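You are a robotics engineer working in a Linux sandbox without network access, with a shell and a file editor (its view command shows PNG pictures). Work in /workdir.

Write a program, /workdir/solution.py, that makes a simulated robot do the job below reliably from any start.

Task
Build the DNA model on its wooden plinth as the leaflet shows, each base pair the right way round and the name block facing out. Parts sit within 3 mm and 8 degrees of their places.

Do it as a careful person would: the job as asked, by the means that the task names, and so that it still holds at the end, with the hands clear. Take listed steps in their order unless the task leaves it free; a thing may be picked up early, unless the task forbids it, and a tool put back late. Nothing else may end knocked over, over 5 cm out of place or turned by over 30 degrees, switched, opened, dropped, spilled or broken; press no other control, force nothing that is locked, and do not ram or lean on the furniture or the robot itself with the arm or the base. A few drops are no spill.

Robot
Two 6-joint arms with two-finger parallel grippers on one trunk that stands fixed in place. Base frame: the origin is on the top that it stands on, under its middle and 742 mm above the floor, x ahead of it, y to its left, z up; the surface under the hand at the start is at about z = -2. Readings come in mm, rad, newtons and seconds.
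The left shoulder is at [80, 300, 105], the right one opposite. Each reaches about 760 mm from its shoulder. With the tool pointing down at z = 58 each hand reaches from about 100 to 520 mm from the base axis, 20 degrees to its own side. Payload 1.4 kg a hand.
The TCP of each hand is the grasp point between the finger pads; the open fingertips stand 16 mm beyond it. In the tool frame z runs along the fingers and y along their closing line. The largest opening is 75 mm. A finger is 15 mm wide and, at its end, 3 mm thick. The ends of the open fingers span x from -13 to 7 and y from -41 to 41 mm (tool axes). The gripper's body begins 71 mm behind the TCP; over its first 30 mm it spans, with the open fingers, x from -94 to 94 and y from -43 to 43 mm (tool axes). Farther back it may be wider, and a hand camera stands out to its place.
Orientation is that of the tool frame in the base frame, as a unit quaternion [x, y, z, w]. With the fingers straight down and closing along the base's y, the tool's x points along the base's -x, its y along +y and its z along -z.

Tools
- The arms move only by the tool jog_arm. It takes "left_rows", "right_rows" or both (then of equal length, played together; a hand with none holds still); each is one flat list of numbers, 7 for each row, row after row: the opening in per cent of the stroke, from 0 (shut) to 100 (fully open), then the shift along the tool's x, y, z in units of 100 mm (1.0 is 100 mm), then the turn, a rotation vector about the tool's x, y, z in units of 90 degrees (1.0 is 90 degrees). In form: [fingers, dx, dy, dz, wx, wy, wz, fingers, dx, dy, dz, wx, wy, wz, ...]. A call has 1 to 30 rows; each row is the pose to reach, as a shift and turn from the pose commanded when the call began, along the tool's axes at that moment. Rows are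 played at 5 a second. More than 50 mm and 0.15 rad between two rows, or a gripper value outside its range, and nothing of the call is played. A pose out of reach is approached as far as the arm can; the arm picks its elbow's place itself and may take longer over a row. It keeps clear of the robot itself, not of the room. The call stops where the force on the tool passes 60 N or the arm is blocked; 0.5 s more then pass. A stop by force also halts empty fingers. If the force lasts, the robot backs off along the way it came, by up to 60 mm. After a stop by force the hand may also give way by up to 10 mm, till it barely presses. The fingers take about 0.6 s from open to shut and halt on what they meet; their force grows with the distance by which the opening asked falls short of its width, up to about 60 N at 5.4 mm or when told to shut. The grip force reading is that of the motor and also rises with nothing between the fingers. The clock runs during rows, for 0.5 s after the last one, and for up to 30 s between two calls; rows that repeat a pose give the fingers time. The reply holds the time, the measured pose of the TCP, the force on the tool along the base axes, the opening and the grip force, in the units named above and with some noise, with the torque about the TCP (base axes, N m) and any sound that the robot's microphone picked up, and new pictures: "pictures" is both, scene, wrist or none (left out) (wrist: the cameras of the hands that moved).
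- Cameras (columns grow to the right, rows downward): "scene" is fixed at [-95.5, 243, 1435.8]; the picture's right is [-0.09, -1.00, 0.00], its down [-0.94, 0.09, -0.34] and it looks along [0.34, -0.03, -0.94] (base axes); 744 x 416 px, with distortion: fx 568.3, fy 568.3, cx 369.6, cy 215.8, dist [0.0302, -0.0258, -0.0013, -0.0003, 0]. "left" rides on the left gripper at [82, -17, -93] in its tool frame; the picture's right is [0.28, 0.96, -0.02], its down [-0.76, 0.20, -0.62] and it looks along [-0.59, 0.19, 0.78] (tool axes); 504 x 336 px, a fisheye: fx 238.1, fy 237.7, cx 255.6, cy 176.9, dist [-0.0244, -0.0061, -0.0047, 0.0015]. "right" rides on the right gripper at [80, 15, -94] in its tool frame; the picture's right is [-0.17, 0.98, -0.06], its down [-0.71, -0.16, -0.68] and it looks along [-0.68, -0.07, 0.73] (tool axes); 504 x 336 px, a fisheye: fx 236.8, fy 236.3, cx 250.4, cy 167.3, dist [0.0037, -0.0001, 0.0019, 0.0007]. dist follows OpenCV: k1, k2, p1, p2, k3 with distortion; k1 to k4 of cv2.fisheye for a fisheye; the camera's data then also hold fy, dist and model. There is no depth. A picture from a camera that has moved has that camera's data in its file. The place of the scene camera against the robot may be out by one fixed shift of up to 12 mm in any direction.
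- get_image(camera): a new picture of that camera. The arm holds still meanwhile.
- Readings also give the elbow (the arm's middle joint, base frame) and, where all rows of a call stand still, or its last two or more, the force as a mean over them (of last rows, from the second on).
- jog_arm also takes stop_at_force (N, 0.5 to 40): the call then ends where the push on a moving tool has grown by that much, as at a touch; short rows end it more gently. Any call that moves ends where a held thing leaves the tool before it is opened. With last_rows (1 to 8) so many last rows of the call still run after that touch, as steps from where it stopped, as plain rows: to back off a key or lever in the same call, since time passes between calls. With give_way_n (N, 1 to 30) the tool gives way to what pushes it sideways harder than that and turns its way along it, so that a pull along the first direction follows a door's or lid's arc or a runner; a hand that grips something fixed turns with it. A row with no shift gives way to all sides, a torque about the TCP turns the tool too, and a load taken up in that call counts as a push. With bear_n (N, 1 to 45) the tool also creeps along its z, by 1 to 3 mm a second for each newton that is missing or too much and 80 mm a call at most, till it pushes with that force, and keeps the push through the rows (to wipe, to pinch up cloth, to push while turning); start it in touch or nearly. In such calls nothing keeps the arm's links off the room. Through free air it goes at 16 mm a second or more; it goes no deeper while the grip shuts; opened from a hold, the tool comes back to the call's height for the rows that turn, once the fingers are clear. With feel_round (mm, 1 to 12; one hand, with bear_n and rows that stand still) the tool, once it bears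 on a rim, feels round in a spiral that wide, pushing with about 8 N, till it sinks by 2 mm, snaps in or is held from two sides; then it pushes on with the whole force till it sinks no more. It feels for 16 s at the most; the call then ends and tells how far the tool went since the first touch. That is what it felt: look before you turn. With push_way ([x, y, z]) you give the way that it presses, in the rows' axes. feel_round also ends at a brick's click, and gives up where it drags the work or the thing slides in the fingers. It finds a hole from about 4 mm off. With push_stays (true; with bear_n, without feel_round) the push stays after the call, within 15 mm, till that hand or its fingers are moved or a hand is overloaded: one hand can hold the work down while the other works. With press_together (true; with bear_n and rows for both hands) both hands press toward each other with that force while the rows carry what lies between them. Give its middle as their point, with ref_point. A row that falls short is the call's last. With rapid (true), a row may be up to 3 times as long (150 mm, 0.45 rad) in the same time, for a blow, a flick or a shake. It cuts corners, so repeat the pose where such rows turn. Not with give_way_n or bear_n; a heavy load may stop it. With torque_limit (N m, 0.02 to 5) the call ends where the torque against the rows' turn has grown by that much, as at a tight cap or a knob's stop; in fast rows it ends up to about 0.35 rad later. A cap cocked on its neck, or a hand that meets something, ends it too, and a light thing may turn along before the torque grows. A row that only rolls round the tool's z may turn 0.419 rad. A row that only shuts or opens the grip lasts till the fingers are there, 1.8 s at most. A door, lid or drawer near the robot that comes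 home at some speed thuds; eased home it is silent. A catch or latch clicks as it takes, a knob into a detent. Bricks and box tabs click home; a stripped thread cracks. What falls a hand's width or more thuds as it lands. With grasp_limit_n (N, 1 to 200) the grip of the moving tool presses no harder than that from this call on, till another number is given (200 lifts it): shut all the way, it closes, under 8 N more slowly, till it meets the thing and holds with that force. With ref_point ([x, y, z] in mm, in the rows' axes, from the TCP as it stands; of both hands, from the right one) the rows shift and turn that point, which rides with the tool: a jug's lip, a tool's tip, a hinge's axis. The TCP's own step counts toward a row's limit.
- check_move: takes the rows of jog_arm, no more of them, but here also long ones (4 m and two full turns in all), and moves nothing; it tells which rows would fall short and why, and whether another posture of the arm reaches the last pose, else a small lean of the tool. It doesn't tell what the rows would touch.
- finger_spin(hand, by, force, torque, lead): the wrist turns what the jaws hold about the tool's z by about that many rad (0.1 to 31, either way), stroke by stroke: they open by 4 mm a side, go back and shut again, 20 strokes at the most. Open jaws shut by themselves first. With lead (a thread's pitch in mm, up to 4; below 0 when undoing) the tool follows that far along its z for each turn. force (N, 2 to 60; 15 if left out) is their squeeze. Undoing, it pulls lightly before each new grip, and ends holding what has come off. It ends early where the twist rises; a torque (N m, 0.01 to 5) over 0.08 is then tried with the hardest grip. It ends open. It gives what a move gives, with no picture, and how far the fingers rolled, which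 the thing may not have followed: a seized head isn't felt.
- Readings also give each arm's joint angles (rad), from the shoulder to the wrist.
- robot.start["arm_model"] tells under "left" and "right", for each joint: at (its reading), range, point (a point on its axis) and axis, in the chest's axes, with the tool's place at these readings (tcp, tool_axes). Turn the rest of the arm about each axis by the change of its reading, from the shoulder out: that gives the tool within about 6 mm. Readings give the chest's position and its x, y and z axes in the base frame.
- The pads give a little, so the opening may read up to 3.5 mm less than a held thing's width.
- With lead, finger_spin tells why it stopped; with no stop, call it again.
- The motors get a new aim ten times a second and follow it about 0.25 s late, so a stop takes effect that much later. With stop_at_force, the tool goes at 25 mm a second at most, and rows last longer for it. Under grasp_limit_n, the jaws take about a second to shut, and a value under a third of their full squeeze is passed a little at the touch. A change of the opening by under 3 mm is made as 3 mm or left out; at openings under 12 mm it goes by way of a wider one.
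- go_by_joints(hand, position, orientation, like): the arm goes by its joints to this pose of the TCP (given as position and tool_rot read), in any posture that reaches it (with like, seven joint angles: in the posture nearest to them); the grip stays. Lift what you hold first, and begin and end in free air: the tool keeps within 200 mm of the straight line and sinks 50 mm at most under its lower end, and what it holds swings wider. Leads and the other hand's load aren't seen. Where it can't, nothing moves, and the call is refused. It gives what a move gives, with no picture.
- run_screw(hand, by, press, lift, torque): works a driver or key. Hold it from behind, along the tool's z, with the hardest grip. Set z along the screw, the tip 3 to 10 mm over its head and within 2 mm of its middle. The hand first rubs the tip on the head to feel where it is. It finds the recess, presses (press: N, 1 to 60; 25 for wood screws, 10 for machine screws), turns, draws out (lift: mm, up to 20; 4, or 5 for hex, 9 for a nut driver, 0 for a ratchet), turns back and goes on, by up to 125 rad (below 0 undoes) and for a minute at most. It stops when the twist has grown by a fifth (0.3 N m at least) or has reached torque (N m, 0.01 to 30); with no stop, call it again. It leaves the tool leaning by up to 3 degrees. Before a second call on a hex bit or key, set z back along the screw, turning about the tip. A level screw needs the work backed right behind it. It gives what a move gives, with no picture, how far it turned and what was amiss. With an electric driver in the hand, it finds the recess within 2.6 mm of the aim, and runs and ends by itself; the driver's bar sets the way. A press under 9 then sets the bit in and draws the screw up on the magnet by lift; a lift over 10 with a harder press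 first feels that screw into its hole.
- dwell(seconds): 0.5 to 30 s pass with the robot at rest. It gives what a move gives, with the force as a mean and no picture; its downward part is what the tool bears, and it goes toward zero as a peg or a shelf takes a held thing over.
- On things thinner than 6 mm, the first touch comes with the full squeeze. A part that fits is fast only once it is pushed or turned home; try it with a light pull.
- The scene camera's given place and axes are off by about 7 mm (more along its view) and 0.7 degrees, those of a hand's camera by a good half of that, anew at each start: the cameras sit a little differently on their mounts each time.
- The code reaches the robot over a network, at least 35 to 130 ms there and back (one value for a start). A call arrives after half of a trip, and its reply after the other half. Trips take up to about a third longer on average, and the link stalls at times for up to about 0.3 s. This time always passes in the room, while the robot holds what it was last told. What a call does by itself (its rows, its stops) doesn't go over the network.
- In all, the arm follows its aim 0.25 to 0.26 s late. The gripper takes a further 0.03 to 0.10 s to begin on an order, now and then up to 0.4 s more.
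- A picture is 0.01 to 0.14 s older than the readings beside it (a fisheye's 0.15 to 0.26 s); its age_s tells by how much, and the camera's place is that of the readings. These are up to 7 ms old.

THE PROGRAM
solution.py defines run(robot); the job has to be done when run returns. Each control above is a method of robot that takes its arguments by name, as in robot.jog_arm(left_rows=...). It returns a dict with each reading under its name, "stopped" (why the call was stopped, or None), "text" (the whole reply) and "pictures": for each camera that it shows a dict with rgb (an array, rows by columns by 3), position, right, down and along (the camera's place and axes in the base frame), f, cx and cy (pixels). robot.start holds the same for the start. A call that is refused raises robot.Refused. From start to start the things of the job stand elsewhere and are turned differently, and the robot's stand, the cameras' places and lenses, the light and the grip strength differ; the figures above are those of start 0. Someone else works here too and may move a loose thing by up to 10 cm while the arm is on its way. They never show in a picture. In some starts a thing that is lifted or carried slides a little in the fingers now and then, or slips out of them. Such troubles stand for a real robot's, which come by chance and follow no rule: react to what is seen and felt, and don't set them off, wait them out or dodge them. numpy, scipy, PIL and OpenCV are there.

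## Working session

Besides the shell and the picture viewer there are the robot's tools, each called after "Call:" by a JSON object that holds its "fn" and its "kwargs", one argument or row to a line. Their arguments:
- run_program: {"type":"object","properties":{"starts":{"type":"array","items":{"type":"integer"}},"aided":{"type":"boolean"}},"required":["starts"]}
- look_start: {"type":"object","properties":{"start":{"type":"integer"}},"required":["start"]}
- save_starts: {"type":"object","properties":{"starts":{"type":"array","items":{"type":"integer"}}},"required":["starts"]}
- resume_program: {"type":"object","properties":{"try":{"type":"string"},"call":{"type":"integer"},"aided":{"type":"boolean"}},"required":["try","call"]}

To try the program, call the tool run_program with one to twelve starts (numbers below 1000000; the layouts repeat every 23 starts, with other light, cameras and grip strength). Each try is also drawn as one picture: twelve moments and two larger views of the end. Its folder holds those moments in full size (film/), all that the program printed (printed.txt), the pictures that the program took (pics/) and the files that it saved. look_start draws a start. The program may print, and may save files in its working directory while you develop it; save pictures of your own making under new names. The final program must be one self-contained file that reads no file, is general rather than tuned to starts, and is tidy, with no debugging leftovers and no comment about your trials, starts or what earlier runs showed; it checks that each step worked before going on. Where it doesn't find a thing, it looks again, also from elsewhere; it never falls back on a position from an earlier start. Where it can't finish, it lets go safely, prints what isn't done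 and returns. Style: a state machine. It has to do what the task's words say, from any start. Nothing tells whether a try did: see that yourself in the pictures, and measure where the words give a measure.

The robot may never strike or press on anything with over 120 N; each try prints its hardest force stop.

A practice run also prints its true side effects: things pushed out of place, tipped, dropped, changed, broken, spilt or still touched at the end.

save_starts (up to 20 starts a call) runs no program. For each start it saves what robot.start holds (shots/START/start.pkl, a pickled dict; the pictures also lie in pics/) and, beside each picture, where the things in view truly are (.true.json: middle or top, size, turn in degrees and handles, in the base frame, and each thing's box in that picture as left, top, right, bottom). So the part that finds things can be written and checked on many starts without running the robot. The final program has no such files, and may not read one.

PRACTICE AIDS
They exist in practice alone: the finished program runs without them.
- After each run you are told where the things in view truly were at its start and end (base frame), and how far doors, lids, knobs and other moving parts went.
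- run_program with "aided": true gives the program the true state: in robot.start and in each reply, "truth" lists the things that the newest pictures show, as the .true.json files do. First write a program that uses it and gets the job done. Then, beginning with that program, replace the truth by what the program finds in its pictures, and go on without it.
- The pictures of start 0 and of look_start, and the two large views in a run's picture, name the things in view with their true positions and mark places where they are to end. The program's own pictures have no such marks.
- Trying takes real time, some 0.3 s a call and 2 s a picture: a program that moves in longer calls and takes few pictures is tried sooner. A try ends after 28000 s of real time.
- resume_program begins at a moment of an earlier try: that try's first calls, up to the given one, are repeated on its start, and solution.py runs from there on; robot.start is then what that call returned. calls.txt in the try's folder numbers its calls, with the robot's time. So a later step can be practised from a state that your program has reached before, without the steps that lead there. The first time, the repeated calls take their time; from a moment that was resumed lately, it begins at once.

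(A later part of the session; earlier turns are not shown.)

```bash
cd /workdir; cat src/a_geometry.py src/b_solids.py src/c_kit.py
```

```text
import copy
import functools
import itertools

import cv2
import numpy as np
from scipy.ndimage import map_coordinates, white_tophat
from scipy.spatial import ConvexHull
from scipy.spatial.distance import cdist
from scipy.spatial.transform import Rotation

# ---------------------------------------------------------------------------
# Geometry (mm and rad; a pose is a 4 x 4 matrix)
# ---------------------------------------------------------------------------

DEG = np.pi / 180
UP = np.array([0.0, 0.0, 1.0])


def unit(v):
    return v / np.maximum(np.linalg.norm(v, axis=-1, keepdims=True), 1e-12)


def wrap(angle, period=2 * np.pi):
    return (angle + period / 2) % period - period / 2


def rotation(vector):
    return cv2.Rodrigues(np.asarray(vector, float))[0]


def rotation_vector(R):
    sine = 0.5 * np.array([R[2, 1] - R[1, 2], R[0, 2] - R[2, 0], R[1, 0] - R[0, 1]])
    size, cosine = np.sqrt(sine @ sine), (R[0, 0] + R[1, 1] + R[2, 2] - 1) / 2
    if cosine < -0.99:
        return cv2.Rodrigues(np.ascontiguousarray(R[:3, :3]))[0].ravel()
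    return sine * (np.arctan2(size, cosine) / size if size > 1e-12 else 1.0)


def pose(R=None, p=(0.0, 0.0, 0.0)):
    T = np.eye(4)
    if R is not None:
        T[:3, :3] = R[:3, :3]
    T[:3, 3] = p
    return T


def shift(x=0.0, y=0.0, z=0.0):
    return pose(p=(x, y, z))


def turn(x=0.0, y=0.0, z=0.0):
    return pose(rotation((x, y, z)))


def inverse(T):
    return pose(T[:3, :3].T, -T[:3, :3].T @ T[:3, 3])


def apply(T, points):
    """Points moved by a pose; with an array of poses, all points by each of them."""
    return (np.asarray(points) @ T[..., :3, :3].swapaxes(-1, -2)
            + (T[:3, 3] if T.ndim == 2 else T[..., None, :3, 3]))


def from_twist(twist):
    return pose(rotation(twist[3:6]), twist[:3])


def to_twist(T):
    return np.concatenate([T[:3, 3], rotation_vector(T)])


def adjoint(T):
    """Carries a twist from a frame into the frame in which that one has the pose T."""
    A = np.zeros((6, 6))
    A[:3, :3] = A[3:, 3:] = T[:3, :3]
    x, y, z = T[:3, 3]
    A[:3, 3:] = np.array([(0, -z, y), (z, 0, -x), (-y, x, 0)]) @ T[:3, :3]
    return A


def yaw_of(T):
    return np.arctan2(T[1, 0], T[0, 0])


def tilt_of(T):
    return np.arccos(np.clip(T[..., 2, 2], -1.0, 1.0))


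# ---------------------------------------------------------------------------
# Solid models
# ---------------------------------------------------------------------------

(UNKNOWN, TABLE, FINGER, GREY, PURPLE, ORANGE, GREEN, RED, YELLOW, BLUE, WOOD, STEEL, WHITE,
 BLACK) = range(14)

# How each material looks from above, as a share of the table's white.
PAINT = np.array([
    (0.5, 0.5, 0.5), (0.92, 0.92, 0.92), (0.22, 0.23, 0.22), (0.48, 0.52, 0.57),
    (0.42, 0.27, 0.72), (0.95, 0.42, 0.22), (0.25, 0.60, 0.27), (0.88, 0.25, 0.27),
    (1.12, 0.92, 0.22), (0.18, 0.36, 0.82), (0.62, 0.45, 0.30), (0.62, 0.65, 0.72),
    (0.85, 0.87, 0.87), (0.18, 0.18, 0.19)])


def rectangle(x0, x1, y0, y1, z):
    return [(x0, y0, z), (x1, y0, z), (x1, y1, z), (x0, y1, z)]


def box(x0, x1, y0, y1, z0, z1):
    return np.array(rectangle(x0, x1, y0, y1, z0) + rectangle(x0, x1, y0, y1, z1), float)


def lathe(*rings, sides=20):
    """The corners of a solid of revolution, given as (radius, height) rings."""
    a = np.arange(sides) * 2 * np.pi / sides
    return np.vstack([np.c_[r * np.cos(a), r * np.sin(a), np.full(sides, z)] for r, z in rings])


def rod(start, end, radius):
    axis = np.subtract(end, start)
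    side = unit(np.cross(axis, UP))
    frame = pose(np.c_[side, np.cross(unit(axis), side), unit(axis)], start)
    return apply(frame, lathe((radius, 0.0), (radius, np.linalg.norm(axis)), sides=10))


def peg(half_x, half_y, z0, z1, chamfer):
    x, y = half_x - chamfer, half_y - chamfer
    return np.vstack([box(-half_x, half_x, -half_y, half_y, z0, z1 - chamfer),
                      rectangle(-x, x, -y, y, z1)])


class Shape:
    """Convex solids (corners, material) and balls (centre, radius, material) in one frame."""

    def __init__(self, solids, balls=(), spacing=1.5):
        self.material = np.array([s[1] for s in solids] + [b[2] for b in balls])
        self.solid_count = len(solids)
        hulls = [ConvexHull(s[0]) for s in solids]
        middles = [(h.min_bound + h.max_bound) / 2 for h in hulls]
        self.centres = np.array(middles + [b[0] for b in balls], float)
        self.radii = np.array([np.linalg.norm(h.points - m, axis=1).max()
                               for h, m in zip(hulls, middles)] + [b[1] for b in balls])
        faces = [np.unique(h.equations.round(6) + 0.0, axis=0) for h in hulls]
        most = max(len(f) for f in faces)
        self.planes = np.array([np.resize(f, (most, 4)) for f in faces])
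        self.corners = np.vstack([h.points for h in hulls])
        self.corner_material = np.repeat(self.material[:len(hulls)], [len(h.points) for h in hulls])
        self.reach = max([np.linalg.norm(self.corners, axis=1).max()]
                         + [np.linalg.norm(b[0]) + b[1] for b in balls])
        self._sample_edges(hulls, spacing)
        self._sample_inside()

    def _sample_inside(self):
        spots = [self.corners] + [self.centres[self.solid_count:] + way * self.radii[self.solid_count:, None]
                                  for way in (-1, 1)]
        self.low, self.high = np.vstack(spots).min(0), np.vstack(spots).max(0)
        spots = np.random.default_rng(0).uniform(self.low, self.high, (600, 3))
        eye = UP * 20 * self.reach
        rays = unit(spots - eye)
        ray, depth, solid, _ = self.cast(eye, rays)
        self.spots = (eye + rays[ray] * (depth[:, None] + 2.0))[:120]
        self.spot_materials = self.material[solid][:120]

    def _sample_edges(self, hulls, spacing):
        rows, first = [], 0
        for number, hull in enumerate(hulls):
            for face, corner in itertools.product(range(len(hull.simplices)), range(3)):
                other = hull.neighbors[face, corner]
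                a, b = hull.equations[face, :3], hull.equations[other, :3]
                if other < face or a @ b > 0.9999:
                    continue
                i, j = np.delete(hull.simplices[face], corner)
                count = max(1, int(np.linalg.norm(hull.points[i] - hull.points[j]) / spacing))
                rows += [(first + i, first + j, number, (k + 0.5) / count, *a, *b)
                         for k in range(count)]
            first += len(hull.points)
        rows = np.array(rows)
        self.edge_ends, self.edge_solid = rows[:, :2].astype(int), rows[:, 2].astype(int)
        self.edge_share, self.face_a, self.face_b = rows[:, 3:4], rows[:, 4:7], rows[:, 7:10]
        start, end = self.corners[self.edge_ends.T]
        self.edge_points = start + (end - start) * self.edge_share
        self.edge_ways = unit(end - start)
        self.edge_sharp = (self.face_a * self.face_b).sum(1) < 0.5

    @functools.cache
    def beads(self, spacing):
        """Balls (x, y, z, radius) along the shape's edges, that stand for it in tests for room."""
        points = np.vstack([self.corners[self.corner_material != UNKNOWN],
                            self.edge_points[self.material[self.edge_solid] != UNKNOWN]])
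        points = points[np.unique(np.floor(points / spacing), axis=0, return_index=True)[1]]
        return np.vstack([np.pad(points, ((0, 0), (0, 1))), np.c_[self.centres, self.radii][self.solid_count:]])

    def contour(self, eye):
        """Points, directions and solids of the edges that may show from the eye."""
        sight = self.edge_points - eye
        a, b = (sight * self.face_a).sum(1) < 0, (sight * self.face_b).sum(1) < 0
        shown = np.flatnonzero((a ^ b) | (a & b & self.edge_sharp))
        points, ways = [self.edge_points[shown]], [self.edge_ways[shown]]
        solids = [self.edge_solid[shown]]
        angles = np.arange(24)[:, None] * np.pi / 12
        for k in range(self.solid_count, len(self.radii)):
            axis, radius = self.centres[k] - eye, self.radii[k]
            ratio = radius / np.linalg.norm(axis)
            u = unit(np.cross(axis, (0.3, 0.5, 0.1)))
            v = np.cross(unit(axis), u)
            ring = np.sqrt(max(1 - ratio ** 2, 0.0)) * (np.cos(angles) * u + np.sin(angles) * v)
            points.append(self.centres[k] + radius * (ring - ratio * unit(axis)))
            ways.append(np.cos(angles) * v - np.sin(angles) * u)
            solids.append(np.full(len(angles), k))
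        return np.vstack(points), np.vstack(ways), np.concatenate(solids)

    def cast(self, eye, rays):
        """For the rays that hit: their numbers, the depth, the solid and its normal there."""
        offset = self.centres - eye
        along = rays @ offset.T
        room = self.radii ** 2 - (offset ** 2).sum(1) + along ** 2
        ray, solid = np.nonzero((room > 0) & (along > -self.radii))
        depth = along[ray, solid] - np.sqrt(room[ray, solid])
        normal = (rays[ray] * depth[:, None] - offset[solid]) / self.radii[solid, None]
        flat = np.flatnonzero(solid < self.solid_count)
        if len(flat):
            faces = self.planes[solid[flat], :, :3]
            slope = np.einsum("mpj,mj->mp", faces, rays[ray[flat]]) + 1e-12
            meet = -(self.planes[..., :3] @ eye + self.planes[..., 3])[solid[flat]] / slope
            entries = np.where(slope < 0, meet, -np.inf)
            face, rows = entries.argmax(1), np.arange(len(flat))
            entry, leave = entries[rows, face], np.where(slope > 0, meet, np.inf).min(1)
            depth[flat] = np.where(entry < leave, entry, -1.0)
            normal[flat] = faces[rows, face]
        order = np.flatnonzero(depth > 0)
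        order = order[np.argsort(depth[order])]
        nearest = order[np.unique(ray[order], return_index=True)[1]]
        return ray[nearest], depth[nearest], solid[nearest], normal[nearest]

    def distance(self, points):
        """How far each point lies outside the shape, at the least."""
        far = np.linalg.norm(points[:, None] - self.centres, axis=2) - self.radii
        planes = (points @ self.planes[..., :3].reshape(-1, 3).T + self.planes[..., 3].ravel())
        planes = planes.reshape(len(points), *self.planes.shape[:2]).max(2)
        far[:, :self.solid_count] = np.maximum(far[:, :self.solid_count], planes)
        return far.min(1)


# ---------------------------------------------------------------------------
# The kit at its nominal size, and the gripper
# ---------------------------------------------------------------------------

# The leaflet's strand from the plinth up, and where its first base points on the plinth.
STRAND = "ATGGCTAAC"
FIRST_TURN, TWIST, RISE = -20 * DEG, 36 * DEG, 18.7
HUB_HEIGHT, PAIR_HEIGHT, PEG_TOP = 9.7, 8.1, 25.8
PLINTH_TOP, PLINTH_HUB, FRAME_Y = 20.8, 46.1, -53.0


def rung_shape():
    solids = [(lathe((15, 0), (15, HUB_HEIGHT)), GREY), (peg(8, 5, HUB_HEIGHT, PEG_TOP, 1.9), GREY)]
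    balls = []
    sugar, phosphate = (55, 0, 9.5), (52.6, 16.05, 18.45)
    backbone = [(54.15, -9.95, 3.9), sugar, phosphate, (50.1, 22.8, 22.2)]
    for T in (turn(), turn(z=np.pi)):
        solids.append((apply(T, box(12, 55, -3.9, 3.9, 2.0, 7.7)), GREY))
        solids += [(apply(T, rod(a, b, 3.5)), PURPLE) for a, b in zip(backbone, backbone[1:])]
        balls += [(apply(T, sugar), 8.1, PURPLE), (apply(T, phosphate), 5.65, ORANGE)]
    return Shape(solids, balls)


def pair_shape(long_colour, short_colour):
    def end(x):
        outline = ((abs(x), 10.8), (37, 10.8), (43.75, 5.8))
        return np.vstack([box(a, a, -b, b, 0, PAIR_HEIGHT) for a, b in outline]) * (np.sign(x), 1, 1)

    walls = ((-8.3, 8.3, 5.4, 10.8), (-8.3, 8.3, -10.8, -5.4), (-12, -8.3, -10.8, 10.8))
    return Shape([(end(8.3), long_colour), (end(-12), short_colour)]
                 + [(box(*wall, 0, PAIR_HEIGHT), long_colour) for wall in walls])


def plinth_shape():
    slab = np.vstack([peg(69.6, 69.6, 4.5, PLINTH_TOP, 1.5), rectangle(-65, 65, -65, 65, 0)])
    disc = lathe((29.8, PLINTH_TOP), (29.8, 23.3), (28.05, 28.9), sides=32)
    frame = ((-39.8, 39.8, 8.55, 12.4), (-39.8, 39.8, -12.4, -8.55), (35.9, 39.8, -8.55, 8.55),
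             (-39.8, -35.9, -8.55, 8.55))
    return Shape([(slab, WOOD), (disc, STEEL), (lathe((15.05, 28.9), (15.05, PLINTH_HUB)), GREY),
                  (apply(turn(z=FIRST_TURN - TWIST), peg(8, 5.1, PLINTH_HUB, 52.7, 1.6)), GREY)]
                 + [(box(*wall, PLINTH_TOP, 26.3) + (0, FRAME_Y, 0), STEEL) for wall in frame])


def finger_shape(side):
    """A finger in the tool's axes with its pad at y = 0, and the gripper's body behind it."""
    sections = [rectangle(-5.4, 6.3, 0, 2.7, 16), rectangle(-28.9, 5.7, 0.8, 7.6, -10.7),
                rectangle(-62.3, 7.1, 3.4, 23, -47.5)]
    solids = [(sections[0] + sections[1], FINGER), (sections[1] + sections[2], FINGER),
              (box(-64, 8, -1, 27, -75, -46), UNKNOWN), (box(-94, 8, -45, 28, -100, -59), UNKNOWN)]
    return Shape([(np.multiply(corners, (1, side, 1)), material) for corners, material in solids])


class Kind:
    """A sort of part.

    symmetry, fit_symmetry: the turn about its z after which it looks, and sits, the same.
    patches: (material, middle, least and most area) of the colour patches that betray it.
    grips: for each turn of the jaws about its z, in degrees, its width between them.
    tip_height: how far the fingertips stay above its foot.
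    handles: boxes whose faces the jaws can pinch, however the part lies.
    """

    def __init__(self, name, shape, symmetries, patches, grips=None, tip_height=0.0, handles=()):
        self.name, self.shape, self.patches = name, shape, patches
        self.symmetry, self.fit_symmetry = np.multiply(symmetries, DEG)
        self.grips, self.tip_height, self.handles = grips, tip_height, handles


def pair_kind(name, long_colour, short_colour):
    patches = [(long_colour, (17, 0, 6), 250, 2500), (short_colour, (-27, 0, 6), 150, 1500)]
    return Kind(name, pair_shape(long_colour, short_colour), (360, 360), patches, {0: 21.6, 180: 21.6}, 1.7,
                [box(-37, 37, -10.8, 10.8, 0, PAIR_HEIGHT)])


RUNG = Kind("rung", rung_shape(), (180, 180), [(PURPLE, (55, 0, 10), 70, 700)],
            {0: 10, 90: 16, 180: 10, 270: 16}, HUB_HEIGHT + 2.5,
            [box(-8, 8, -5, 5, HUB_HEIGHT, 24), box(-46, 46, -3.9, 3.9, 2.0, 7.7)])
PAIR_AT, PAIR_GC = pair_kind("A-T pair", GREEN, RED), pair_kind("G-C pair", YELLOW, BLUE)
PLINTH = Kind("plinth", plinth_shape(), (360, 360), [(WOOD, (0, 0, 14), 4000, 30000)])
BLOCK = Kind("name block", Shape([(box(-35, 35, -8, 8, 0, 18.9), WHITE)]), (180, 360), [],
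             {0: 16, 180: 16}, 9.0, [box(-35, 35, -8, 8, 0, 18.9)])
CAP = Kind("cap", Shape([(lathe((14.6, 0), (14.6, 15.8), (11.9, 20.5), (6, 23.6)), BLACK)]), (0.1, 180),
           [(BLACK, (0, 0, 11), 350, 1300)], dict.fromkeys(range(0, 360, 30), 29.2), 4.0,
           [box(-14.6, 14.6, -3, 3, 0, 15.8), box(-3, 3, -14.6, 14.6, 0, 15.8)])
PAIRS = (PAIR_AT, PAIR_GC)
KINDS = (PLINTH, RUNG, PAIR_AT, PAIR_GC, CAP, BLOCK)
FINGERS = {side: finger_shape(side) for side in (1, -1)}


class Step:
    """One part to add, and its place on the plinth.

    snug: how far above its place the part binds, so that it has to be pressed from there on.
    entry: from how far above that its seat guides it.
    under: the step that adds its seat.
    """

    def __init__(self, name, kind, place, entry, under=None, snug=0.0):
        self.name, self.kind, self.place = name, kind, place
        self.entry, self.under, self.snug, self.part = entry, under, snug, None


def leaflet_steps(strand):
    steps, rung = [Step("name block", BLOCK, shift(0, FRAME_Y, PLINTH_TOP), 5.5)], None
    place = shift(z=PLINTH_HUB) @ turn(z=FIRST_TURN)
    for layer, base in enumerate(strand, 1):
        rung = Step("rung %d" % layer, RUNG, place, PEG_TOP - RISE, rung)
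        way_round = turn(z=0 if base in "AG" else np.pi)
        steps += [rung, Step("base pair %d" % layer, PAIR_AT if base in "AT" else PAIR_GC,
                             place @ shift(z=HUB_HEIGHT) @ way_round, PEG_TOP - HUB_HEIGHT, rung)]
        place = place @ shift(z=RISE) @ turn(z=TWIST)
    return steps + [Step("cap", CAP, rung.place @ shift(z=RISE), 2.3, rung, snug=4.7)]
```

```bash
cd /workdir && cat src/d_view.py src/f_kinematics.py src/g_arm.py
```

```text
# ---------------------------------------------------------------------------
# Pictures, and fitting the models' edges to them
# ---------------------------------------------------------------------------


class Picture:
    """One hand-camera picture with its fisheye lens, balanced on the table's white."""

    def __init__(self, data):
        self.focal = np.array([data["f"], data.get("fy", data["f"])])
        self.centre = np.array([data["cx"], data["cy"]])
        self.distortion = np.asarray(data["dist"], float)
        self.raw = np.asarray(data["rgb"], np.float32)
        self.size = np.array(self.raw.shape[1::-1])
        u, _, vt = np.linalg.svd(np.c_[data["right"], data["down"], data["along"]])
        self.read_pose = pose(u @ vt, data["position"])
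        self.rgb = None

    def _bent(self, angle):
        return angle * np.polyval(np.r_[self.distortion[::-1], 1.0], angle ** 2)

    def pixels(self, points):
        r = np.maximum(np.hypot(points[..., 0], points[..., 1]), 1e-9)
        stretch = self._bent(np.arctan2(r, points[..., 2]).clip(0, 1.5)) / r
        return points[..., :2] * stretch[..., None] * self.focal + self.centre

    def rays(self, pixels):
        flat = (np.asarray(pixels, float) - self.centre) / self.focal
        grid = np.linspace(0, 1.5, 400)
        angle = np.interp(np.linalg.norm(flat, axis=-1), self._bent(grid), grid)[..., None]
        return np.concatenate([unit(flat) * np.sin(angle), np.cos(angle)], axis=-1)

    def inside(self, pixels, margin=4):
        """Whether pixels lie within the frame and within the lens's round field."""
        framed = ((pixels >= margin) & (pixels <= self.size - 1 - margin)).all(-1)
        return framed & (np.linalg.norm(pixels - self.centre, axis=-1) < 0.49 * self.size[0] - margin)

    def sample(self, pixels):
        grid = pixels.astype(np.float32)
        return cv2.remap(self.rgb, grid[..., 0], grid[..., 1], cv2.INTER_CUBIC,
                         borderMode=cv2.BORDER_REPLICATE)

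    def balance(self, camera, white):
        """Takes the bright, colourless stretch of the near table as white, if it shows."""
        pixels = np.mgrid[0:self.size[0]:6, 0:self.size[1]:6].reshape(2, -1).T
        steep = (self.rays(pixels) @ camera[2, :3] < -0.45) & self.inside(pixels)
        colours = self.raw[pixels[steep, 1], pixels[steep, 0]]
        colours = colours[colours.min(1) > 0.62 * colours.max(1)]
        if len(colours) > 20:
            low, high = np.percentile(colours.sum(1), (72, 96))
            bright = colours[(colours.sum(1) >= low) & (colours.sum(1) <= high)]
            white = np.maximum(np.median(bright, axis=0), 20.0)
        self.rgb = self.raw / white.astype(np.float32)
        return white

    def materials(self, scene, step):
        """What a scene would show at every step-th pixel."""
        grid = np.indices(self.size // step).T * step + (step - 1) / 2
        shown = trace(scene, self.rays(grid.reshape(-1, 2)))[3].reshape(grid.shape[:2])
        return np.where(self.inside(grid), shown, UNKNOWN)


def colour_masks(rgb):
    """For each material, the pixels that could show it."""
    hue, saturation, value = cv2.split(cv2.cvtColor(cv2.GaussianBlur(rgb, (0, 0), 0.7), cv2.COLOR_RGB2HSV))
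    coloured = (saturation > 0.3) & (saturation * value > 0.09)
    hues = {RED: (335, 372), ORANGE: (0, 34), YELLOW: (32, 72), GREEN: (85, 170), BLUE: (200, 243),
            PURPLE: (240, 300)}
    masks = {material: coloured & ((hue - low) % 360 < high - low) for material, (low, high) in hues.items()}
    masks[WOOD] = (saturation > 0.18) & (saturation * value > 0.07) & (np.abs(hue - 25) < 21)
    smooth = cv2.GaussianBlur(value, (0, 0), 1.0)
    around = cv2.morphologyEx(smooth, cv2.MORPH_CLOSE, np.ones((61, 61), np.uint8))
    masks[STEEL] = ~coloured
    bluish = (saturation > 0.06) & (np.abs(hue - 215) < 45)
    masks[GREY] = (~coloured & (value > 0.2 * around)) * (0.5 * (value < 0.8 * around) + 0.5 * bluish)
    masks[TABLE] = ~coloured & (smooth > 0.7 * around) & (smooth > 0.5)
    masks[BLACK] = ~coloured & (value < 0.42 * around) & (around > 0.55)
    return masks


def trace(scene, rays):
    """What rays from the camera meet in a scene of (shape, pose in the camera, size) entries."""
    depth, entry = np.full(len(rays), np.inf), np.full(len(rays), -1)
    solid, material = np.full(len(rays), -1), np.full(len(rays), TABLE)
    normal = np.zeros((len(rays), 3))
    for number, (shape, T, size) in enumerate(scene):
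        near = np.flatnonzero(T[:3, 3] @ T[:3, 3] - (rays @ T[:3, 3]) ** 2 < (shape.reach * size) ** 2)
        if not len(near):
            continue
        ray, far, which, facing = shape.cast(inverse(T)[:3, 3] / size, rays[near] @ T[:3, :3])
        nearer = far * size < depth[near[ray]]
        ray = near[ray[nearer]]
        depth[ray], entry[ray], solid[ray] = far[nearer] * size, number, which[nearer]
        material[ray], normal[ray] = shape.material[which[nearer]], facing[nearer] @ T[:3, :3].T
    return depth, entry, solid, material, normal


class Outline:
    """The edge points of one scene entry that should show, and the colour step across each."""

    def __init__(self, picture, scene, number, up, least_step=0.2):
        shape, T, size = scene[number]
        points, ways, solids = shape.contour(inverse(T)[:3, 3] / size)
        seen = apply(T, points * size)
        pixels = picture.pixels(seen)
        framed = np.flatnonzero(picture.inside(pixels))
        cells = np.floor(pixels[framed] / 2.0) @ (1, 1000) + solids[framed] * 1e6
        keep = framed[np.unique(cells, return_index=True)[1]]
        points, seen, pixels, solids = points[keep], seen[keep], pixels[keep], solids[keep]
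        across = unit(picture.pixels(seen + 0.1 * ways[keep] @ T[:3, :3].T) - pixels)[:, ::-1] * (1, -1)
        probes = pixels + np.array([0.0, -0.4, 0.4, -2.0, 2.0])[:, None, None] * across
        depth, entry, solid, material, normal = (
            a.reshape(5, len(points), *a.shape[1:])
            for a in trace(scene, picture.rays(probes.reshape(-1, 2))))
        far, upward = np.linalg.norm(seen, axis=1), normal @ up
        # The upright faces of the plinth's steel fittings mirror its wood.
        material[(material == STEEL) & (upward < 0.3)] = WOOD
        shade = np.where(entry < 0, 1.0, 0.62 + 0.38 * upward.clip(-0.3))
        colour = PAINT[material] * shade[..., None]
        step, wide_step = colour[2] - colour[1], colour[4] - colour[3]
        # Of two pale faces either may look lighter; only grey plastic is never lighter than the table.
        pale = (np.isin(material, (WHITE, TABLE, STEEL, GREY)).all(0)
                & ((entry[1] != entry[2]) | ((normal[1] * normal[2]).sum(1) < 0.8)))
        either_way = pale & (material == WHITE).any(0)
        step[either_way] = wide_step[either_way] = 0.35
        good = ((depth[0] > far - 1.5) & (depth[1:3].min(0) > far - 8.0)
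                & ((entry[1:3] == number) & (solid[1:3] == solids)).any(0)
                & (material != UNKNOWN).all(0) & (material[1:3] == material[3:5]).all(0)
                & (np.linalg.norm([step, wide_step], axis=2) > least_step).all(0))
        self.points, self.across, self.step = points[good] * size, across[good], wide_step[good]
        self.pale, self.either_way = pale[good], either_way[good]
        self.pixels_per_mm = picture.focal[0] / far[good]
        # To a level view, tops show the room's sheen rather than their own colour.
        glancing = ((entry >= 0) & (upward > 0.98))[1:3].any(0) & (seen @ up > -0.3 * far)
        self.trust = (np.select([pale, material[1] == material[2]], [0.4, 0.25], 1.0) * (1 - 0.7 * glancing))[good]
        self.solids = solids[good]  # DEBUG

    def _probe(self):
        """Weights that turn a colour difference into a share of the expected step."""
        probe = self.step - 0.6 * self.step.mean(1, keepdims=True)
        return probe / (probe * self.step).sum(1, keepdims=True)

    def hunt(self, picture, T, covariance):
        """The twist, of many drawn from the covariance, that lays most points on their edges."""
        chance = np.random.default_rng(0)
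        some = chance.permutation(len(self.points))[:80]
        points, across, probe = self.points[some], self.across[some], self._probe()[some]
        best = mean = np.zeros(6)
        for reach in (3.5, 3.0, 2.5, 2.0, 1.5):
            twists = np.vstack([best, chance.multivariate_normal(mean, covariance, 300)])
            turns = Rotation.from_rotvec(twists[:, 3:]).as_matrix()
            pixels = picture.pixels(apply(T, points @ turns.transpose(0, 2, 1) + twists[:, None, :3]))
            step = picture.sample(pixels + reach * across) - picture.sample(pixels - reach * across)
            step = (step * probe).sum(2)
            score = np.where(self.either_way[some], np.abs(step), step).clip(0, 0.6) @ self.trust[some]
            elite = twists[np.argsort(-score)[:20]]
            best, mean, covariance = elite[0], elite[:8].mean(0), np.cov(elite.T) + 0.05 * covariance
        return best

    def search(self, picture, T, span):
        """Where each edge point shows within span pixels, and how clearly, from 0 to 1."""
        pixels = picture.pixels(apply(T, self.points))
        offsets = np.arange(-span - 3.5, span + 3.51, 0.5)
        line = pixels[:, None] + offsets[:, None] * self.across[:, None]
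        stretch = np.where(self.pale, 2.0, 0.6) * self.pixels_per_mm
        along = self.across[:, None, ::-1] * (1, -1) * stretch.clip(0.8)[:, None, None]
        colours = np.mean([picture.sample(line + share * along) for share in np.linspace(-1, 1, 5)], axis=0)
        profile = np.einsum("nkc,nc->nk", colours, self._probe())
        slope = (profile[:, 4:] - profile[:, :-4] + profile[:, 3:-1] - profile[:, 1:-3]) / 3
        slope[self.either_way] = np.abs(slope[self.either_way])
        # A faint edge stands out from the soft shadows around it by being sharp.
        slope[self.pale] = 2.5 * white_tophat(slope[self.pale], size=(1, 13))
        peak, before, after = slope[:, 5:-5], slope[:, 4:-6], slope[:, 6:-4]
        offsets = offsets[7:-7]
        score = np.minimum(peak, 0.4) * (1 - 0.5 * (offsets / (span + 0.5)) ** 2)
        score = np.where((peak >= before) & (peak > after), score, 0.0)
        rows, best = np.arange(len(pixels)), score.argmax(1)
        peak, before, after = peak[rows, best], before[rows, best], after[rows, best]
        fine = 0.25 * (after - before) / np.maximum(2 * peak - before - after, 1e-6)
        clarity = (score[rows, best] > 0) * (peak > 0.09) * np.minimum(peak / 0.2, 1.0)
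        return pixels + (offsets[best] + fine.clip(-0.5, 0.5))[:, None] * self.across, clarity

    def misfit(self, picture, T, targets):
        """Each point's distance from its edge in pixels, and its slope by a twist of the body."""
        seen = apply(T, self.points)
        nudged = picture.pixels(seen + 0.01 * np.vstack([np.zeros(3), T[:3, :3].T])[:, None])
        off = ((nudged - targets) * self.across).sum(2)
        slope = (off[1:] - off[0]).T / 0.01
        return off[0], np.hstack([slope, np.cross(self.points, slope)])


class Fit:
    """A body's pose in the camera, fitted to the picture from a guess with a known covariance."""

    EDGE_NOISE = 0.35
    FEWEST_POINTS = 14

    def __init__(self, picture, scene, number, up, covariance, hunt=False):
        scene = list(scene)
        shape, guess, self.size = scene[number]
        self.pose, self.quality, self.count = guess, 0.0, 0
        stiffness = np.linalg.inv(covariance)
        for spans in ((), (3, 2), (2,)) if hunt else ((4, 3, 2), (2,)):
            scene[number] = (shape, self.pose, self.size)
            self.outline = outline = Outline(picture, scene, number, up)
            if len(outline.points) < self.FEWEST_POINTS:
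                return
            if not spans:
                self.pose = guess @ from_twist(outline.hunt(picture, guess, covariance))
            for span in spans:
                targets, clarity = outline.search(picture, self.pose, span)
                for width in (0.6 * span, 0.3 * span):
                    off, slope = outline.misfit(picture, self.pose, targets)
                    weight = clarity * outline.trust / (1 + (off / width) ** 2) ** 2 / width ** 2
                    drift = to_twist(inverse(guess) @ self.pose)
                    twist = np.linalg.solve((slope.T * weight) @ slope + stiffness,
                                            -(slope.T * weight) @ off - stiffness @ drift)
                    self.pose = self.pose @ from_twist(twist)
        off, slope = outline.misfit(picture, self.pose, targets)
        weight = clarity * outline.trust / (1 + (off / 0.6) ** 2) ** 2
        # Neighbouring points share their errors, so many of them count for only a few.
        weight /= self.EDGE_NOISE ** 2 * max(1.0, weight.sum() / 25)
        self.information, self.pull = (slope.T * weight) @ slope, -(slope.T * weight) @ off
        self.covariance = np.linalg.inv(self.information + stiffness)
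        self.matched = (clarity > 0) & (np.abs(off) < 0.7 + 0.3 * outline.pixels_per_mm)
        self.count = len(off)
        self.quality = self.matched @ outline.trust / outline.trust.sum()

    def merit(self):
        return (self.quality - 0.6) * self.count

    def turned(self, yaw):
        """The same fit for a body that looks alike after this turn about its z."""
        twin, change = copy.copy(self), adjoint(turn(z=yaw))
        twin.pose, twin.pull = self.pose @ turn(z=yaw), change.T @ self.pull
        twin.information = change.T @ self.information @ change
        twin.covariance = change.T @ self.covariance @ change
        return twin


# ---------------------------------------------------------------------------
# The arms' kinematics
# ---------------------------------------------------------------------------


def about(axis, angles):
    """Rotation matrices about the x, y or z axis (0, 1 or 2), one for each angle."""
    R = np.zeros(np.shape(angles) + (3, 3))
    a, b = (axis + 1) % 3, (axis + 2) % 3
    R[..., axis, axis] = 1.0
    R[..., a, a] = R[..., b, b] = np.cos(angles)
    R[..., b, a], R[..., a, b] = np.sin(angles), -np.sin(angles)
    return R


def poses(R, p):
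    T = np.zeros(np.broadcast_shapes(R.shape[:-2], np.shape(p)[:-1]) + (4, 4))
    T[..., :3, :3], T[..., :3, 3], T[..., 3, 3] = R, p, 1.0
    return T


class Kinematics:
    """One arm, with the joints swing, shoulder, elbow, wrist, side and roll.

    All methods take a single posture or pose as well as an array of them.
    """

    AXES = (2, 1, 1, 1, 0, 2)

    def __init__(self, start, side):
        model, moving = start["arm_model"][side], [0, 1, 3, 4, 5, 6]
        chest = np.round(start["chest position"])
        point, axis = np.array(model["point"])[moving] + chest, np.array(model["axis"])[moving]
        u, _, vt = np.linalg.svd(np.transpose(model["tool_axes"]))
        tool = pose(u @ vt, model["tcp"] + chest)
        centre = point[5] + axis[5] * ((point[4] - point[5]) @ axis[5])
        lengths = np.linalg.norm(np.diff([*point[1:4], centre], axis=0), axis=1)
        self.base = np.r_[point[0, :2], point[1, 2]]
        self.links = np.array([(np.linalg.norm(point[1] - self.base), 0, 0), *np.outer(lengths, UP),
                               (0, 0, 0), -apply(inverse(tool), centre)])
        posture = self.solve(tool)[0]
        sense = np.sign((self.chain(posture)[2] * axis).sum(1))
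        travel = np.array(model["range"])[moving] - np.array(model["at"])[moving, None]
        self.low, self.high = np.sort(posture[:, None] + sense[:, None] * travel).T

    def chain(self, q):
        """The tool's pose, a point on each joint's axis, and the axes."""
        R, p, points, axes = np.eye(3), self.base + np.zeros(q.shape[:-1] + (3,)), [], []
        for joint, axis in enumerate(self.AXES):
            R = R @ about(axis, q[..., joint])
            points.append(p)
            axes.append(R[..., axis])
            p = p + R @ self.links[joint]
        return poses(R, p), np.stack(points, -2), np.stack(axes, -2)

    def tool(self, q):
        return self.chain(q)[0]

    def jacobian(self, q, point):
        """How a point that rides with the tool shifts and turns with each joint."""
        _, points, axes = self.chain(q)
        return np.vstack([np.cross(axes, point - points).T, axes.T])

    def solve(self, T):
        """The posture for a pose of the tool, and by how many mm the arm is too short for it."""
        centre = T[..., :3, 3] - T[..., :3, :3] @ self.links[5] - self.base
        swing = np.arctan2(centre[..., 1], centre[..., 0])
        M = about(2, -swing) @ T[..., :3, :3]
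        pitch = np.arctan2(M[..., 0, 2], M[..., 2, 2]) % (2 * np.pi)
        side, roll = -np.arcsin(M[..., 1, 2].clip(-1, 1)), np.arctan2(M[..., 1, 0], M[..., 1, 1])
        upper, fore, wrist = self.links[1:4, 2]
        out = np.hypot(centre[..., 0], centre[..., 1]) - self.links[0, 0] - wrist * np.sin(pitch)
        up = centre[..., 2] - wrist * np.cos(pitch)
        span = np.hypot(out, up)
        elbow = np.arccos(((span ** 2 - upper ** 2 - fore ** 2) / (2 * upper * fore)).clip(-1, 1))
        shoulder = np.arctan2(out, up) - np.arctan2(fore * np.sin(elbow), upper + fore * np.cos(elbow))
        q = np.stack([swing, shoulder, elbow, pitch - shoulder - elbow, side, roll], -1)
        return q, np.maximum(span - upper - fore, 0.0)

    def slack(self, q):
        """The angle that is left to the nearest joint limit."""
        return np.minimum(q - self.low, self.high - q).min(-1)


# ---------------------------------------------------------------------------
# Driving an arm
# ---------------------------------------------------------------------------

FULL_GAP = 75.0
DOWN = np.diag([-1.0, 1.0, -1.0, 1.0])


class Arm:
    """Keeps one arm's readings and the posture it was last told, and turns postures into rows."""

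    # Friction leaves each joint about this far short of its aim.
    STICKING = np.array([1.8, 4.8, 4.6, 4.5, 2.6, 2.3]) * 1e-3
    # How hard each joint pulls toward its aim, in N mm for a rad.
    STIFFNESS = np.array([80, 80, 80, 10, 10, 10]) * 1e3

    def __init__(self, robot, side):
        self.robot, self.side = robot, side
        self.kin = Kinematics(robot.start, side)
        self.note(robot.start)
        self.aim, self.lag, self.opening = self.read, np.zeros(6), FULL_GAP
        self.in_step = False

    def note(self, reply):
        quaternion = reply[self.side + "_tool_rot"]
        self.tool = pose(Rotation.from_quat(quaternion).as_matrix(), reply[self.side + "_position"])
        self.read = self.kin.solve(self.tool)[0]
        self.gap, self.joint_angles = reply[self.side + "_finger_gap"], reply[self.side + "_joint angles"]
        self.force = np.array(reply[self.side + "_contact_force"], float)

    def get_in_step(self):
        """Rows count from the commanded pose; only a move to an absolute pose makes it known."""
        for margin in (0.05, 0.15, 0.3):
            posture = self.read.clip(self.kin.low + margin, self.kin.high - margin)
            T = self.kin.tool(posture)
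            try:
                reply = self.robot.go_by_joints(
                    hand=self.side, position=T[:3, 3].tolist(), like=list(self.joint_angles),
                    orientation=Rotation.from_matrix(T[:3, :3]).as_quat().tolist())
            except self.robot.Refused:
                continue
            self.note(reply)
            self.in_step = not reply["stopped"]
            self.aim = posture if self.in_step else self.read
            return

    def paced(self, postures, stride):
        """The way through the postures, in rows of at most stride mm that start and end gently."""
        corners = np.vstack([self.aim, postures])
        shares = np.linspace(0, 1, 9)[1:, None, None]
        fine = corners[:-1] + shares * np.diff(corners, axis=0)
        fine = np.vstack([self.aim, fine.transpose(1, 0, 2).reshape(-1, 6)])
        T = self.kin.tool(fine)
        step = np.maximum(np.linalg.norm(np.diff(T[:, :3, 3], axis=0), axis=1),
                          200 * np.linalg.norm(np.diff(T[:, :3, :3], axis=0), axis=(1, 2)))
        gone = np.r_[0.0, np.cumsum(step + 1e-9)]
        for count in itertools.count(1):
            speeds = np.minimum(np.arange(1, count + 1), np.arange(count, 0, -1)).clip(0, 3) / 3
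            if speeds.sum() * stride >= gone[-1]:
                break
        marks = np.cumsum(speeds) / speeds.sum() * gone[-1]
        return list(np.transpose([np.interp(marks, gone, joint) for joint in fine.T]))

    def bearing_down(self, posture, force):
        """How far beyond a posture the joints must aim for the TCP to push straight down."""
        return -force * self.kin.jacobian(posture, self.kin.tool(posture)[:3, 3])[2] / self.STIFFNESS

    def rows(self, script):
        back, rows, turned = inverse(self.kin.tool(self.aim)), [], np.zeros(3)
        for posture, opening in script:
            moved, shortest = to_twist(back @ self.kin.tool(posture)).reshape(2, 3)
            beyond_half_turn = np.linalg.norm(shortest - turned) > 4
            turned = shortest - 2 * np.pi * unit(shortest) if beyond_half_turn else shortest
            rows += [100 * min(opening / FULL_GAP, 1), *moved / 100, *turned / (90 * DEG)]
        return [float(value) for value in rows]

    def barred(self, postures, opening):
        """Whether the robot's guard against meeting itself bars the "way" through postures, or its "goal"."""
        rows = self.rows([(posture, opening) for posture in postures[::-1 - len(postures) // 30][::-1]])
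        text = self.robot.check_move(**{self.side + "_rows": rows})["text"]
        if "would meet" not in text:
            return None
        return "goal" if "no clear posture" in text else "way"

    def played(self, script, reply):
        self.note(reply)
        for posture, self.opening in script:
            self.lag = (self.lag + posture - self.aim).clip(-self.STICKING, self.STICKING)
            self.aim = posture
        if reply["stopped"]:
            self.aim, self.in_step = self.read, False


def play(robot, scripts, look=False):
    """Plays a list of (posture, opening) on each arm at once, and returns the last reply."""
    length = max(len(script) for script in scripts.values())
    for first in range(0, length, 30):
        pieces = {arm: (script + script[-1:] * length)[first:min(first + 30, length)]
                  for arm, script in scripts.items()}
        call = {"pictures": "wrist"} if look and first + 30 >= length else {}
        reply = robot.jog_arm(**call, **{arm.side + "_rows": arm.rows(pieces[arm]) for arm in pieces})
        if "out of reach" in reply["text"]:
            reply = {**reply, "stopped": reply["stopped"] or "a row fell short"}
        for arm in pieces:
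            arm.played(pieces[arm], reply)
        if reply["stopped"]:
            break
    return reply
```

```bash
cd /workdir && cat src/h_world.py
```

```text
# ---------------------------------------------------------------------------
# What is believed about the parts and about the arms' errors
# ---------------------------------------------------------------------------


def spread(mm, degrees):
    """Standard deviations of a twist."""
    return np.r_[np.broadcast_to(mm, 3), np.broadcast_to(degrees, 3) * DEG]


LYING_ANYWHERE = spread((30, 30, 0.1), (0.1, 0.1, 20))


def is_flat(T):
    """Whether a pose over the table is that of a part standing on it."""
    return tilt_of(T) < 6 * DEG and T[2, 3] < 4


class Belief:
    """One Kalman filter over all that is estimated; each member owns a slice of its state."""

    def __init__(self):
        self.covariance, self.members = np.zeros((0, 0)), []

    def add(self, member, deviations):
        count = len(self.covariance)
        member.slot = np.arange(count, count + len(deviations))
        self.covariance = np.pad(self.covariance, (0, len(deviations)))
        self.members.append(member)
        self.loosen(member, deviations)

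    def remove(self, member):
        self.members.remove(member)
        self.covariance = np.delete(np.delete(self.covariance, member.slot, 0), member.slot, 1)
        for other in self.members:
            other.slot = other.slot - len(member.slot) * (other.slot > member.slot[0])

    def loosen(self, member, deviations):
        self.covariance[member.slot, member.slot] += np.square(deviations)

    def widen(self, member, covariance):
        self.covariance[np.ix_(member.slot, member.slot)] += covariance

    def forget(self, member, deviations):
        self.covariance[member.slot] = self.covariance[:, member.slot] = 0.0
        self.loosen(member, deviations)

    def absorb(self, predict, measured, information, pull=0.0):
        """Takes in a measured pose; predict gives the expected one and its Jacobian."""
        done = np.zeros(len(self.covariance))
        for _ in range(3):
            expected, jacobian = predict()
            cross = self.covariance @ jacobian.T
            gain = cross @ np.linalg.inv(np.eye(6) + information @ jacobian @ cross)
            surprise = to_twist(inverse(expected) @ measured) + jacobian @ done
            step = gain @ (pull + information @ surprise) - done
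            for member in self.members:
                member.correct(step[member.slot])
            done += step
        self.covariance -= gain @ information @ cross.T
        self.covariance = (self.covariance + self.covariance.T) / 2


class Numbers:
    """Plain estimated numbers."""

    def __init__(self, belief, values, deviations):
        self.values = np.array(values, float)
        belief.add(self, deviations)

    def correct(self, step):
        self.values += step


class Frame:
    """An estimated pose relative to a parent frame."""

    def __init__(self, belief, parent, local, deviations):
        self.belief, self.parent, self.local = belief, parent, local
        self.slide = np.eye(4)
        belief.add(self, deviations)

    def correct(self, step):
        self.local = self.local @ from_twist(step)

    def pose(self):
        return (self.parent.pose() if self.parent else np.eye(4)) @ self.slide @ self.local

    def jacobian(self):
        """How the frame's twist, about the base's origin and axes, depends on the state."""
        jacobian = self.parent.jacobian() if self.parent else np.zeros((6, len(self.belief.covariance)))
        jacobian[:, self.slot] = adjoint(self.pose())
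        return jacobian

    def located(self):
        """The pose, and how a twist about the frame's own axes depends on the state."""
        return self.pose(), adjoint(inverse(self.pose())) @ self.jacobian()

    def put(self, parent, local, deviations):
        self.parent, self.local = parent, local
        self.belief.forget(self, deviations)


class Linkage(Numbers):
    """An arm's true end: its joints read with offsets, have backlash and sag under load."""

    def __init__(self, belief, kin):
        self.kin = kin
        self.foot = Frame(belief, None, shift(*kin.base), spread((12, 6, 5), (0.4, 1, 0.4)))
        offsets, sag = (0.4, 0.6, 0.6, 3, 2, 2), (0, 0.4, 0.3, 0.6, 0, 0)
        backlash = (0.15, 0.05, 0.05, 0.05, 0.05, 0.05)
        super().__init__(belief, np.zeros(18), np.array(offsets + backlash + sag) * DEG)
        self.read, self.heading = np.zeros(6), np.zeros(6)

    def _levers(self, read):
        points = self.kin.chain(read)[1][..., :2]
        reach = np.linalg.norm(points[..., 4:5, :] - points, axis=-1)
        return reach * (0, 1 / 400, 1 / 250, 1 / 74, 0, 0)

    def errors(self, read, heading=0.0):
        """What has to be added to the joints' readings."""
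        offsets, backlash, sag = self.values.reshape(3, 6)
        return offsets + backlash * heading + sag * self._levers(read)

    def mounting(self):
        return self.foot.pose() @ shift(*-self.kin.base)

    def pose(self):
        return self.mounting() @ self.kin.tool(self.read + self.errors(self.read, self.heading))

    def jacobian(self):
        by_joint = self.kin.jacobian(self.read + self.errors(self.read, self.heading), np.zeros(3))
        jacobian = self.foot.jacobian()
        by_joint = adjoint(self.mounting()) @ by_joint
        jacobian[:, self.slot] = np.hstack([by_joint, by_joint * self.heading,
                                            by_joint * self._levers(self.read)])
        return jacobian


class Hand:
    """Where an arm's jaws, fingers and camera truly are."""

    WOBBLE = spread(0.45, 0.13)

    def __init__(self, belief, arm, start_picture):
        self.belief, self.arm = belief, arm
        self.linkage = Linkage(belief, arm.kin)
        self.flange = Frame(belief, self.linkage, np.eye(4), spread(1.5, 0.7))
        self.jaws = Frame(belief, self.flange, np.eye(4), self.WOBBLE)
        mount = inverse(arm.tool) @ start_picture.read_pose
        self.camera = Frame(belief, self.jaws, mount, spread(4, 0.35))
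        self.fingers = [Frame(belief, self.jaws, np.eye(4), spread(0.25, 0.25)) for _ in FINGERS]
        for finger, side in zip(self.fingers, FINGERS):
            finger.shape, finger.sightings = FINGERS[side], 0
        # Whatever the joints' errors, the TCP is read to some millimetres in front of the arm.
        ahead = shift(*arm.kin.base) @ shift(340) @ DOWN
        self.linkage.read = arm.kin.solve(ahead)[0]
        belief.absorb(self.flange.located, ahead, np.diag(spread(3, 90) ** -2))
        self.rest = self.overview(np.sign(arm.kin.base[1]) * 50, 170, 160, 4)
        self.bound_for, self.troubles, self.white = arm.tool, [], np.full(3, 170.0)
        self.follow()

    def overview(self, bearing, radius, height, lean):
        """A posture that holds the hand high over the table; the angles are in degrees."""
        kin = self.arm.kin
        T = shift(*kin.base[:2]) @ turn(z=bearing * DEG) @ shift(radius, 0, height) @ turn(y=-lean * DEG)
        return kin.solve(T @ DOWN)[0].clip(kin.low + 0.04, kin.high - 0.04)

    def follow(self):
        """Takes over the arm's latest readings. An error beyond the usual wobble lasts over short moves."""
        error = to_twist(self.jaws.local) * np.exp(-np.sum((self.arm.read - self.linkage.read) ** 2))
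        error *= (np.abs(error) > 4 * self.WOBBLE).any()
        self.jaws.put(self.flange, from_twist(error), self.WOBBLE + 0.3 * np.abs(error))
        self.linkage.read, self.linkage.heading = self.arm.read, self.arm.lag / Arm.STICKING
        for finger, side in zip(self.fingers, FINGERS):
            finger.slide = shift(y=side * self.arm.gap / 2)

    def posture_for(self, T):
        """The readings at which the jaws have these poses, and the slack to the arm's limits."""
        kin = self.arm.kin
        true, short = kin.solve(inverse(self.linkage.mounting()) @ T @ inverse(self.flange.local))
        read = true - self.linkage.errors(true - self.linkage.errors(true))
        # An outward shift of the foot stands for errors in the joints, so it adds nothing to the reach.
        outward = about(2, true[..., 0])[..., 0] @ (self.linkage.foot.local[:3, 3] - kin.base)
        least_bend = np.sqrt(0.15 ** 2 + 8 * outward.clip(0) / kin.links[1:3, 2].sum())
        return read, np.minimum(kin.slack(read), read[..., 2] - least_bend - short / 100)

    def reach(self, places, grips):
        """Postures for gripping things at these places, and how far they must lean to be in reach."""
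        places, grips = (T[..., None, :, :] for T in np.broadcast_arrays(places, grips))
        leans = np.r_[-10:-4:2, -4:6:0.5, 6:26:2] * DEG
        swing = about(2, self.arm.kin.solve(places @ grips)[0][..., 0])
        R = swing @ about(1, -leans) @ swing.swapaxes(-1, -2) @ places[..., :3, :3]
        postures, slack = self.posture_for(poses(R, places[..., :3, 3]) @ grips)
        best = (np.minimum(slack, 0.04) - 0.2 * np.abs(leans)).argmax(-1)[..., None]
        in_reach = np.take_along_axis(slack, best, -1)[..., 0] >= 0.03
        return (np.take_along_axis(postures, best[..., None], -2)[..., 0, :],
                np.where(in_reach, np.abs(leans[best[..., 0]]), np.inf))

    def bad_luck(self, jaws):
        """For poses of the jaws: about how often things have gone wrong on the way to such a pose."""
        return sum(np.exp(-(((jaws - T) / (0.7, 0.7, 0.7, 40)) ** 2).sum((-2, -1))) for T in self.troubles)

    def chain(self, read):
        """The jaws' poses and the joints' places and axes at these readings."""
        T, points, axes = self.arm.kin.chain(read + self.linkage.errors(read))
        mounting = self.linkage.mounting()
        return mounting @ T @ self.flange.local, apply(mounting, points), axes


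class Part(Frame):
    """One piece of the kit."""

    def __init__(self, belief, kind, parent, local):
        super().__init__(belief, parent, local, LYING_ANYWHERE)
        self.kind, self.shape = kind, kind.shape
        self.sightings = self.studies = self.relays = 0
        self.built_in, self.turn_known = False, kind.symmetry == kind.fit_symmetry
        self.top_known = kind not in PAIRS


class World:
    """The table, the parts found so far and the hands."""

    def __init__(self, arms, start):
        self.belief = Belief()
        self.scale = Numbers(self.belief, [1.0], [0.05])
        self.table = Frame(self.belief, None, shift(z=-4), spread((0, 0, 5), 0))
        self.hands = [Hand(self.belief, arm, Picture(start["pictures"][arm.side])) for arm in arms]
        self.parts, self.leaflet, self.handled = [], None, None
        self.sought, self.fallen = set(), set()
        self.on_table = [(0.0, 0.0)]
        cells = np.mgrid[30:720:30, -840:841:30].reshape(2, -1).T
        self.cells = cells[self.is_open(cells)]
        self.curiosity = np.ones(len(self.cells))

    @property
    def size(self):
        return self.scale.values[0]

    @property
    def floor(self):
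        return self.table.local[2, 3]

    @property
    def plinth(self):
        return next(iter(self.loose(PLINTH)), None)

    def loose(self, kind):
        return [part for part in self.parts if part.kind is kind and not part.built_in]

    def other(self, hand):
        return self.hands[1 - self.hands.index(hand)]

    def load_of(self, hand):
        return next((part for part in self.parts if part.parent is hand.jaws), None)

    def middle_of(self, part):
        return apply(part.pose(), part.shape.spots.mean(0) * self.size)

    def peak(self):
        """The top of the helix as far as it is built."""
        return max((self.top_of(part)[:3, 3] for part in self.parts
                    if part.parent is self.plinth and part.kind is not BLOCK),
                   key=lambda top: top[2], default=-99 * UP)

    def top_of(self, part, above=0.0):
        return shift(*apply(part.pose(), UP * (part.shape.high[2] * self.size + above)))

    def is_astray(self, part):
        """Whether a loose part is tipped, or lies on another thing."""
        return part.parent is self.table and not is_flat(part.local)

    def leeway(self, part, mm, degrees):
        """The covariance of a slide of this size, in the ways that the part is free to go."""
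        shifts, turns = np.ones(3), np.ones(3)
        if part.parent is self.table:
            shifts[2] = turns[:2] = 1.0 if self.is_astray(part) else 0.02
        elif part.parent is not self.plinth:
            shifts[1] = turns[::2] = 0.2
        axes = adjoint(inverse(pose(part.local)))
        return axes * spread(mm * shifts, degrees * turns) ** 2 @ axes.T

    def jolt(self, strength):
        """Allows for the plinth having slid, and the parts on it having shifted in their play."""
        self.belief.loosen(self.plinth, strength * spread((0.4, 0.4, 0), (0, 0, 0.3)))
        for part in self.parts:
            if part.built_in:
                self.belief.loosen(part, strength * spread((1, 1, 0.1), (0.3, 0.3, 1)) * part.local[2, 3] / 300)

    def is_open(self, places):
        """Whether a part could lie at these places (x, y): near an arm, but not in its foot."""
        reach = cdist(places, [hand.arm.kin.base[:2] for hand in self.hands]).min(1)
        return (reach > 85) & (reach < 720) & (np.linalg.norm(places, axis=1) > 80)

    def is_table(self, places):
        """Whether these places (x, y) lie between things that have been seen on the table."""
        edges = ConvexHull(self.on_table).equations
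        return (places @ edges[:, :2].T + edges[:, 2]).max(1) < -10

    def add(self, kind, T, astray=False):
        local = shift(*T[:2, 3]) @ turn(z=yaw_of(T))
        self.on_table += list(apply(local, kind.shape.beads(40)[:, :3])[:, :2])
        if kind is PLINTH and self.plinth:
            self.plinth.put(self.table, local, LYING_ANYWHERE)
            return self.plinth
        self.parts.append(Part(self.belief, kind, self.table, local))
        if astray:
            self.parts[-1].put(self.table, inverse(self.table.pose()) @ T, spread(30, 20))
        return self.parts[-1]

    def turn_over(self, part, half_turn):
        """Takes a part to lie the other way up than was thought."""
        part.put(part.parent, part.local @ shift(z=part.shape.high[2] * self.size) @ half_turn, spread(2, 2))

    def lose(self, part):
        """Forgets a part that is not where it was; it is most likely near there."""
        self.curiosity += 10 * np.exp(-((self.cells - part.pose()[:2, 3]) ** 2).sum(1) / 130 ** 2)
        self.sought.add(part.kind)
        if part.parent is not self.table:
            self.fallen.add(part.kind)
        self.parts.remove(part)
        self.belief.remove(part)
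        if part is self.handled:
            self.handled = None
```

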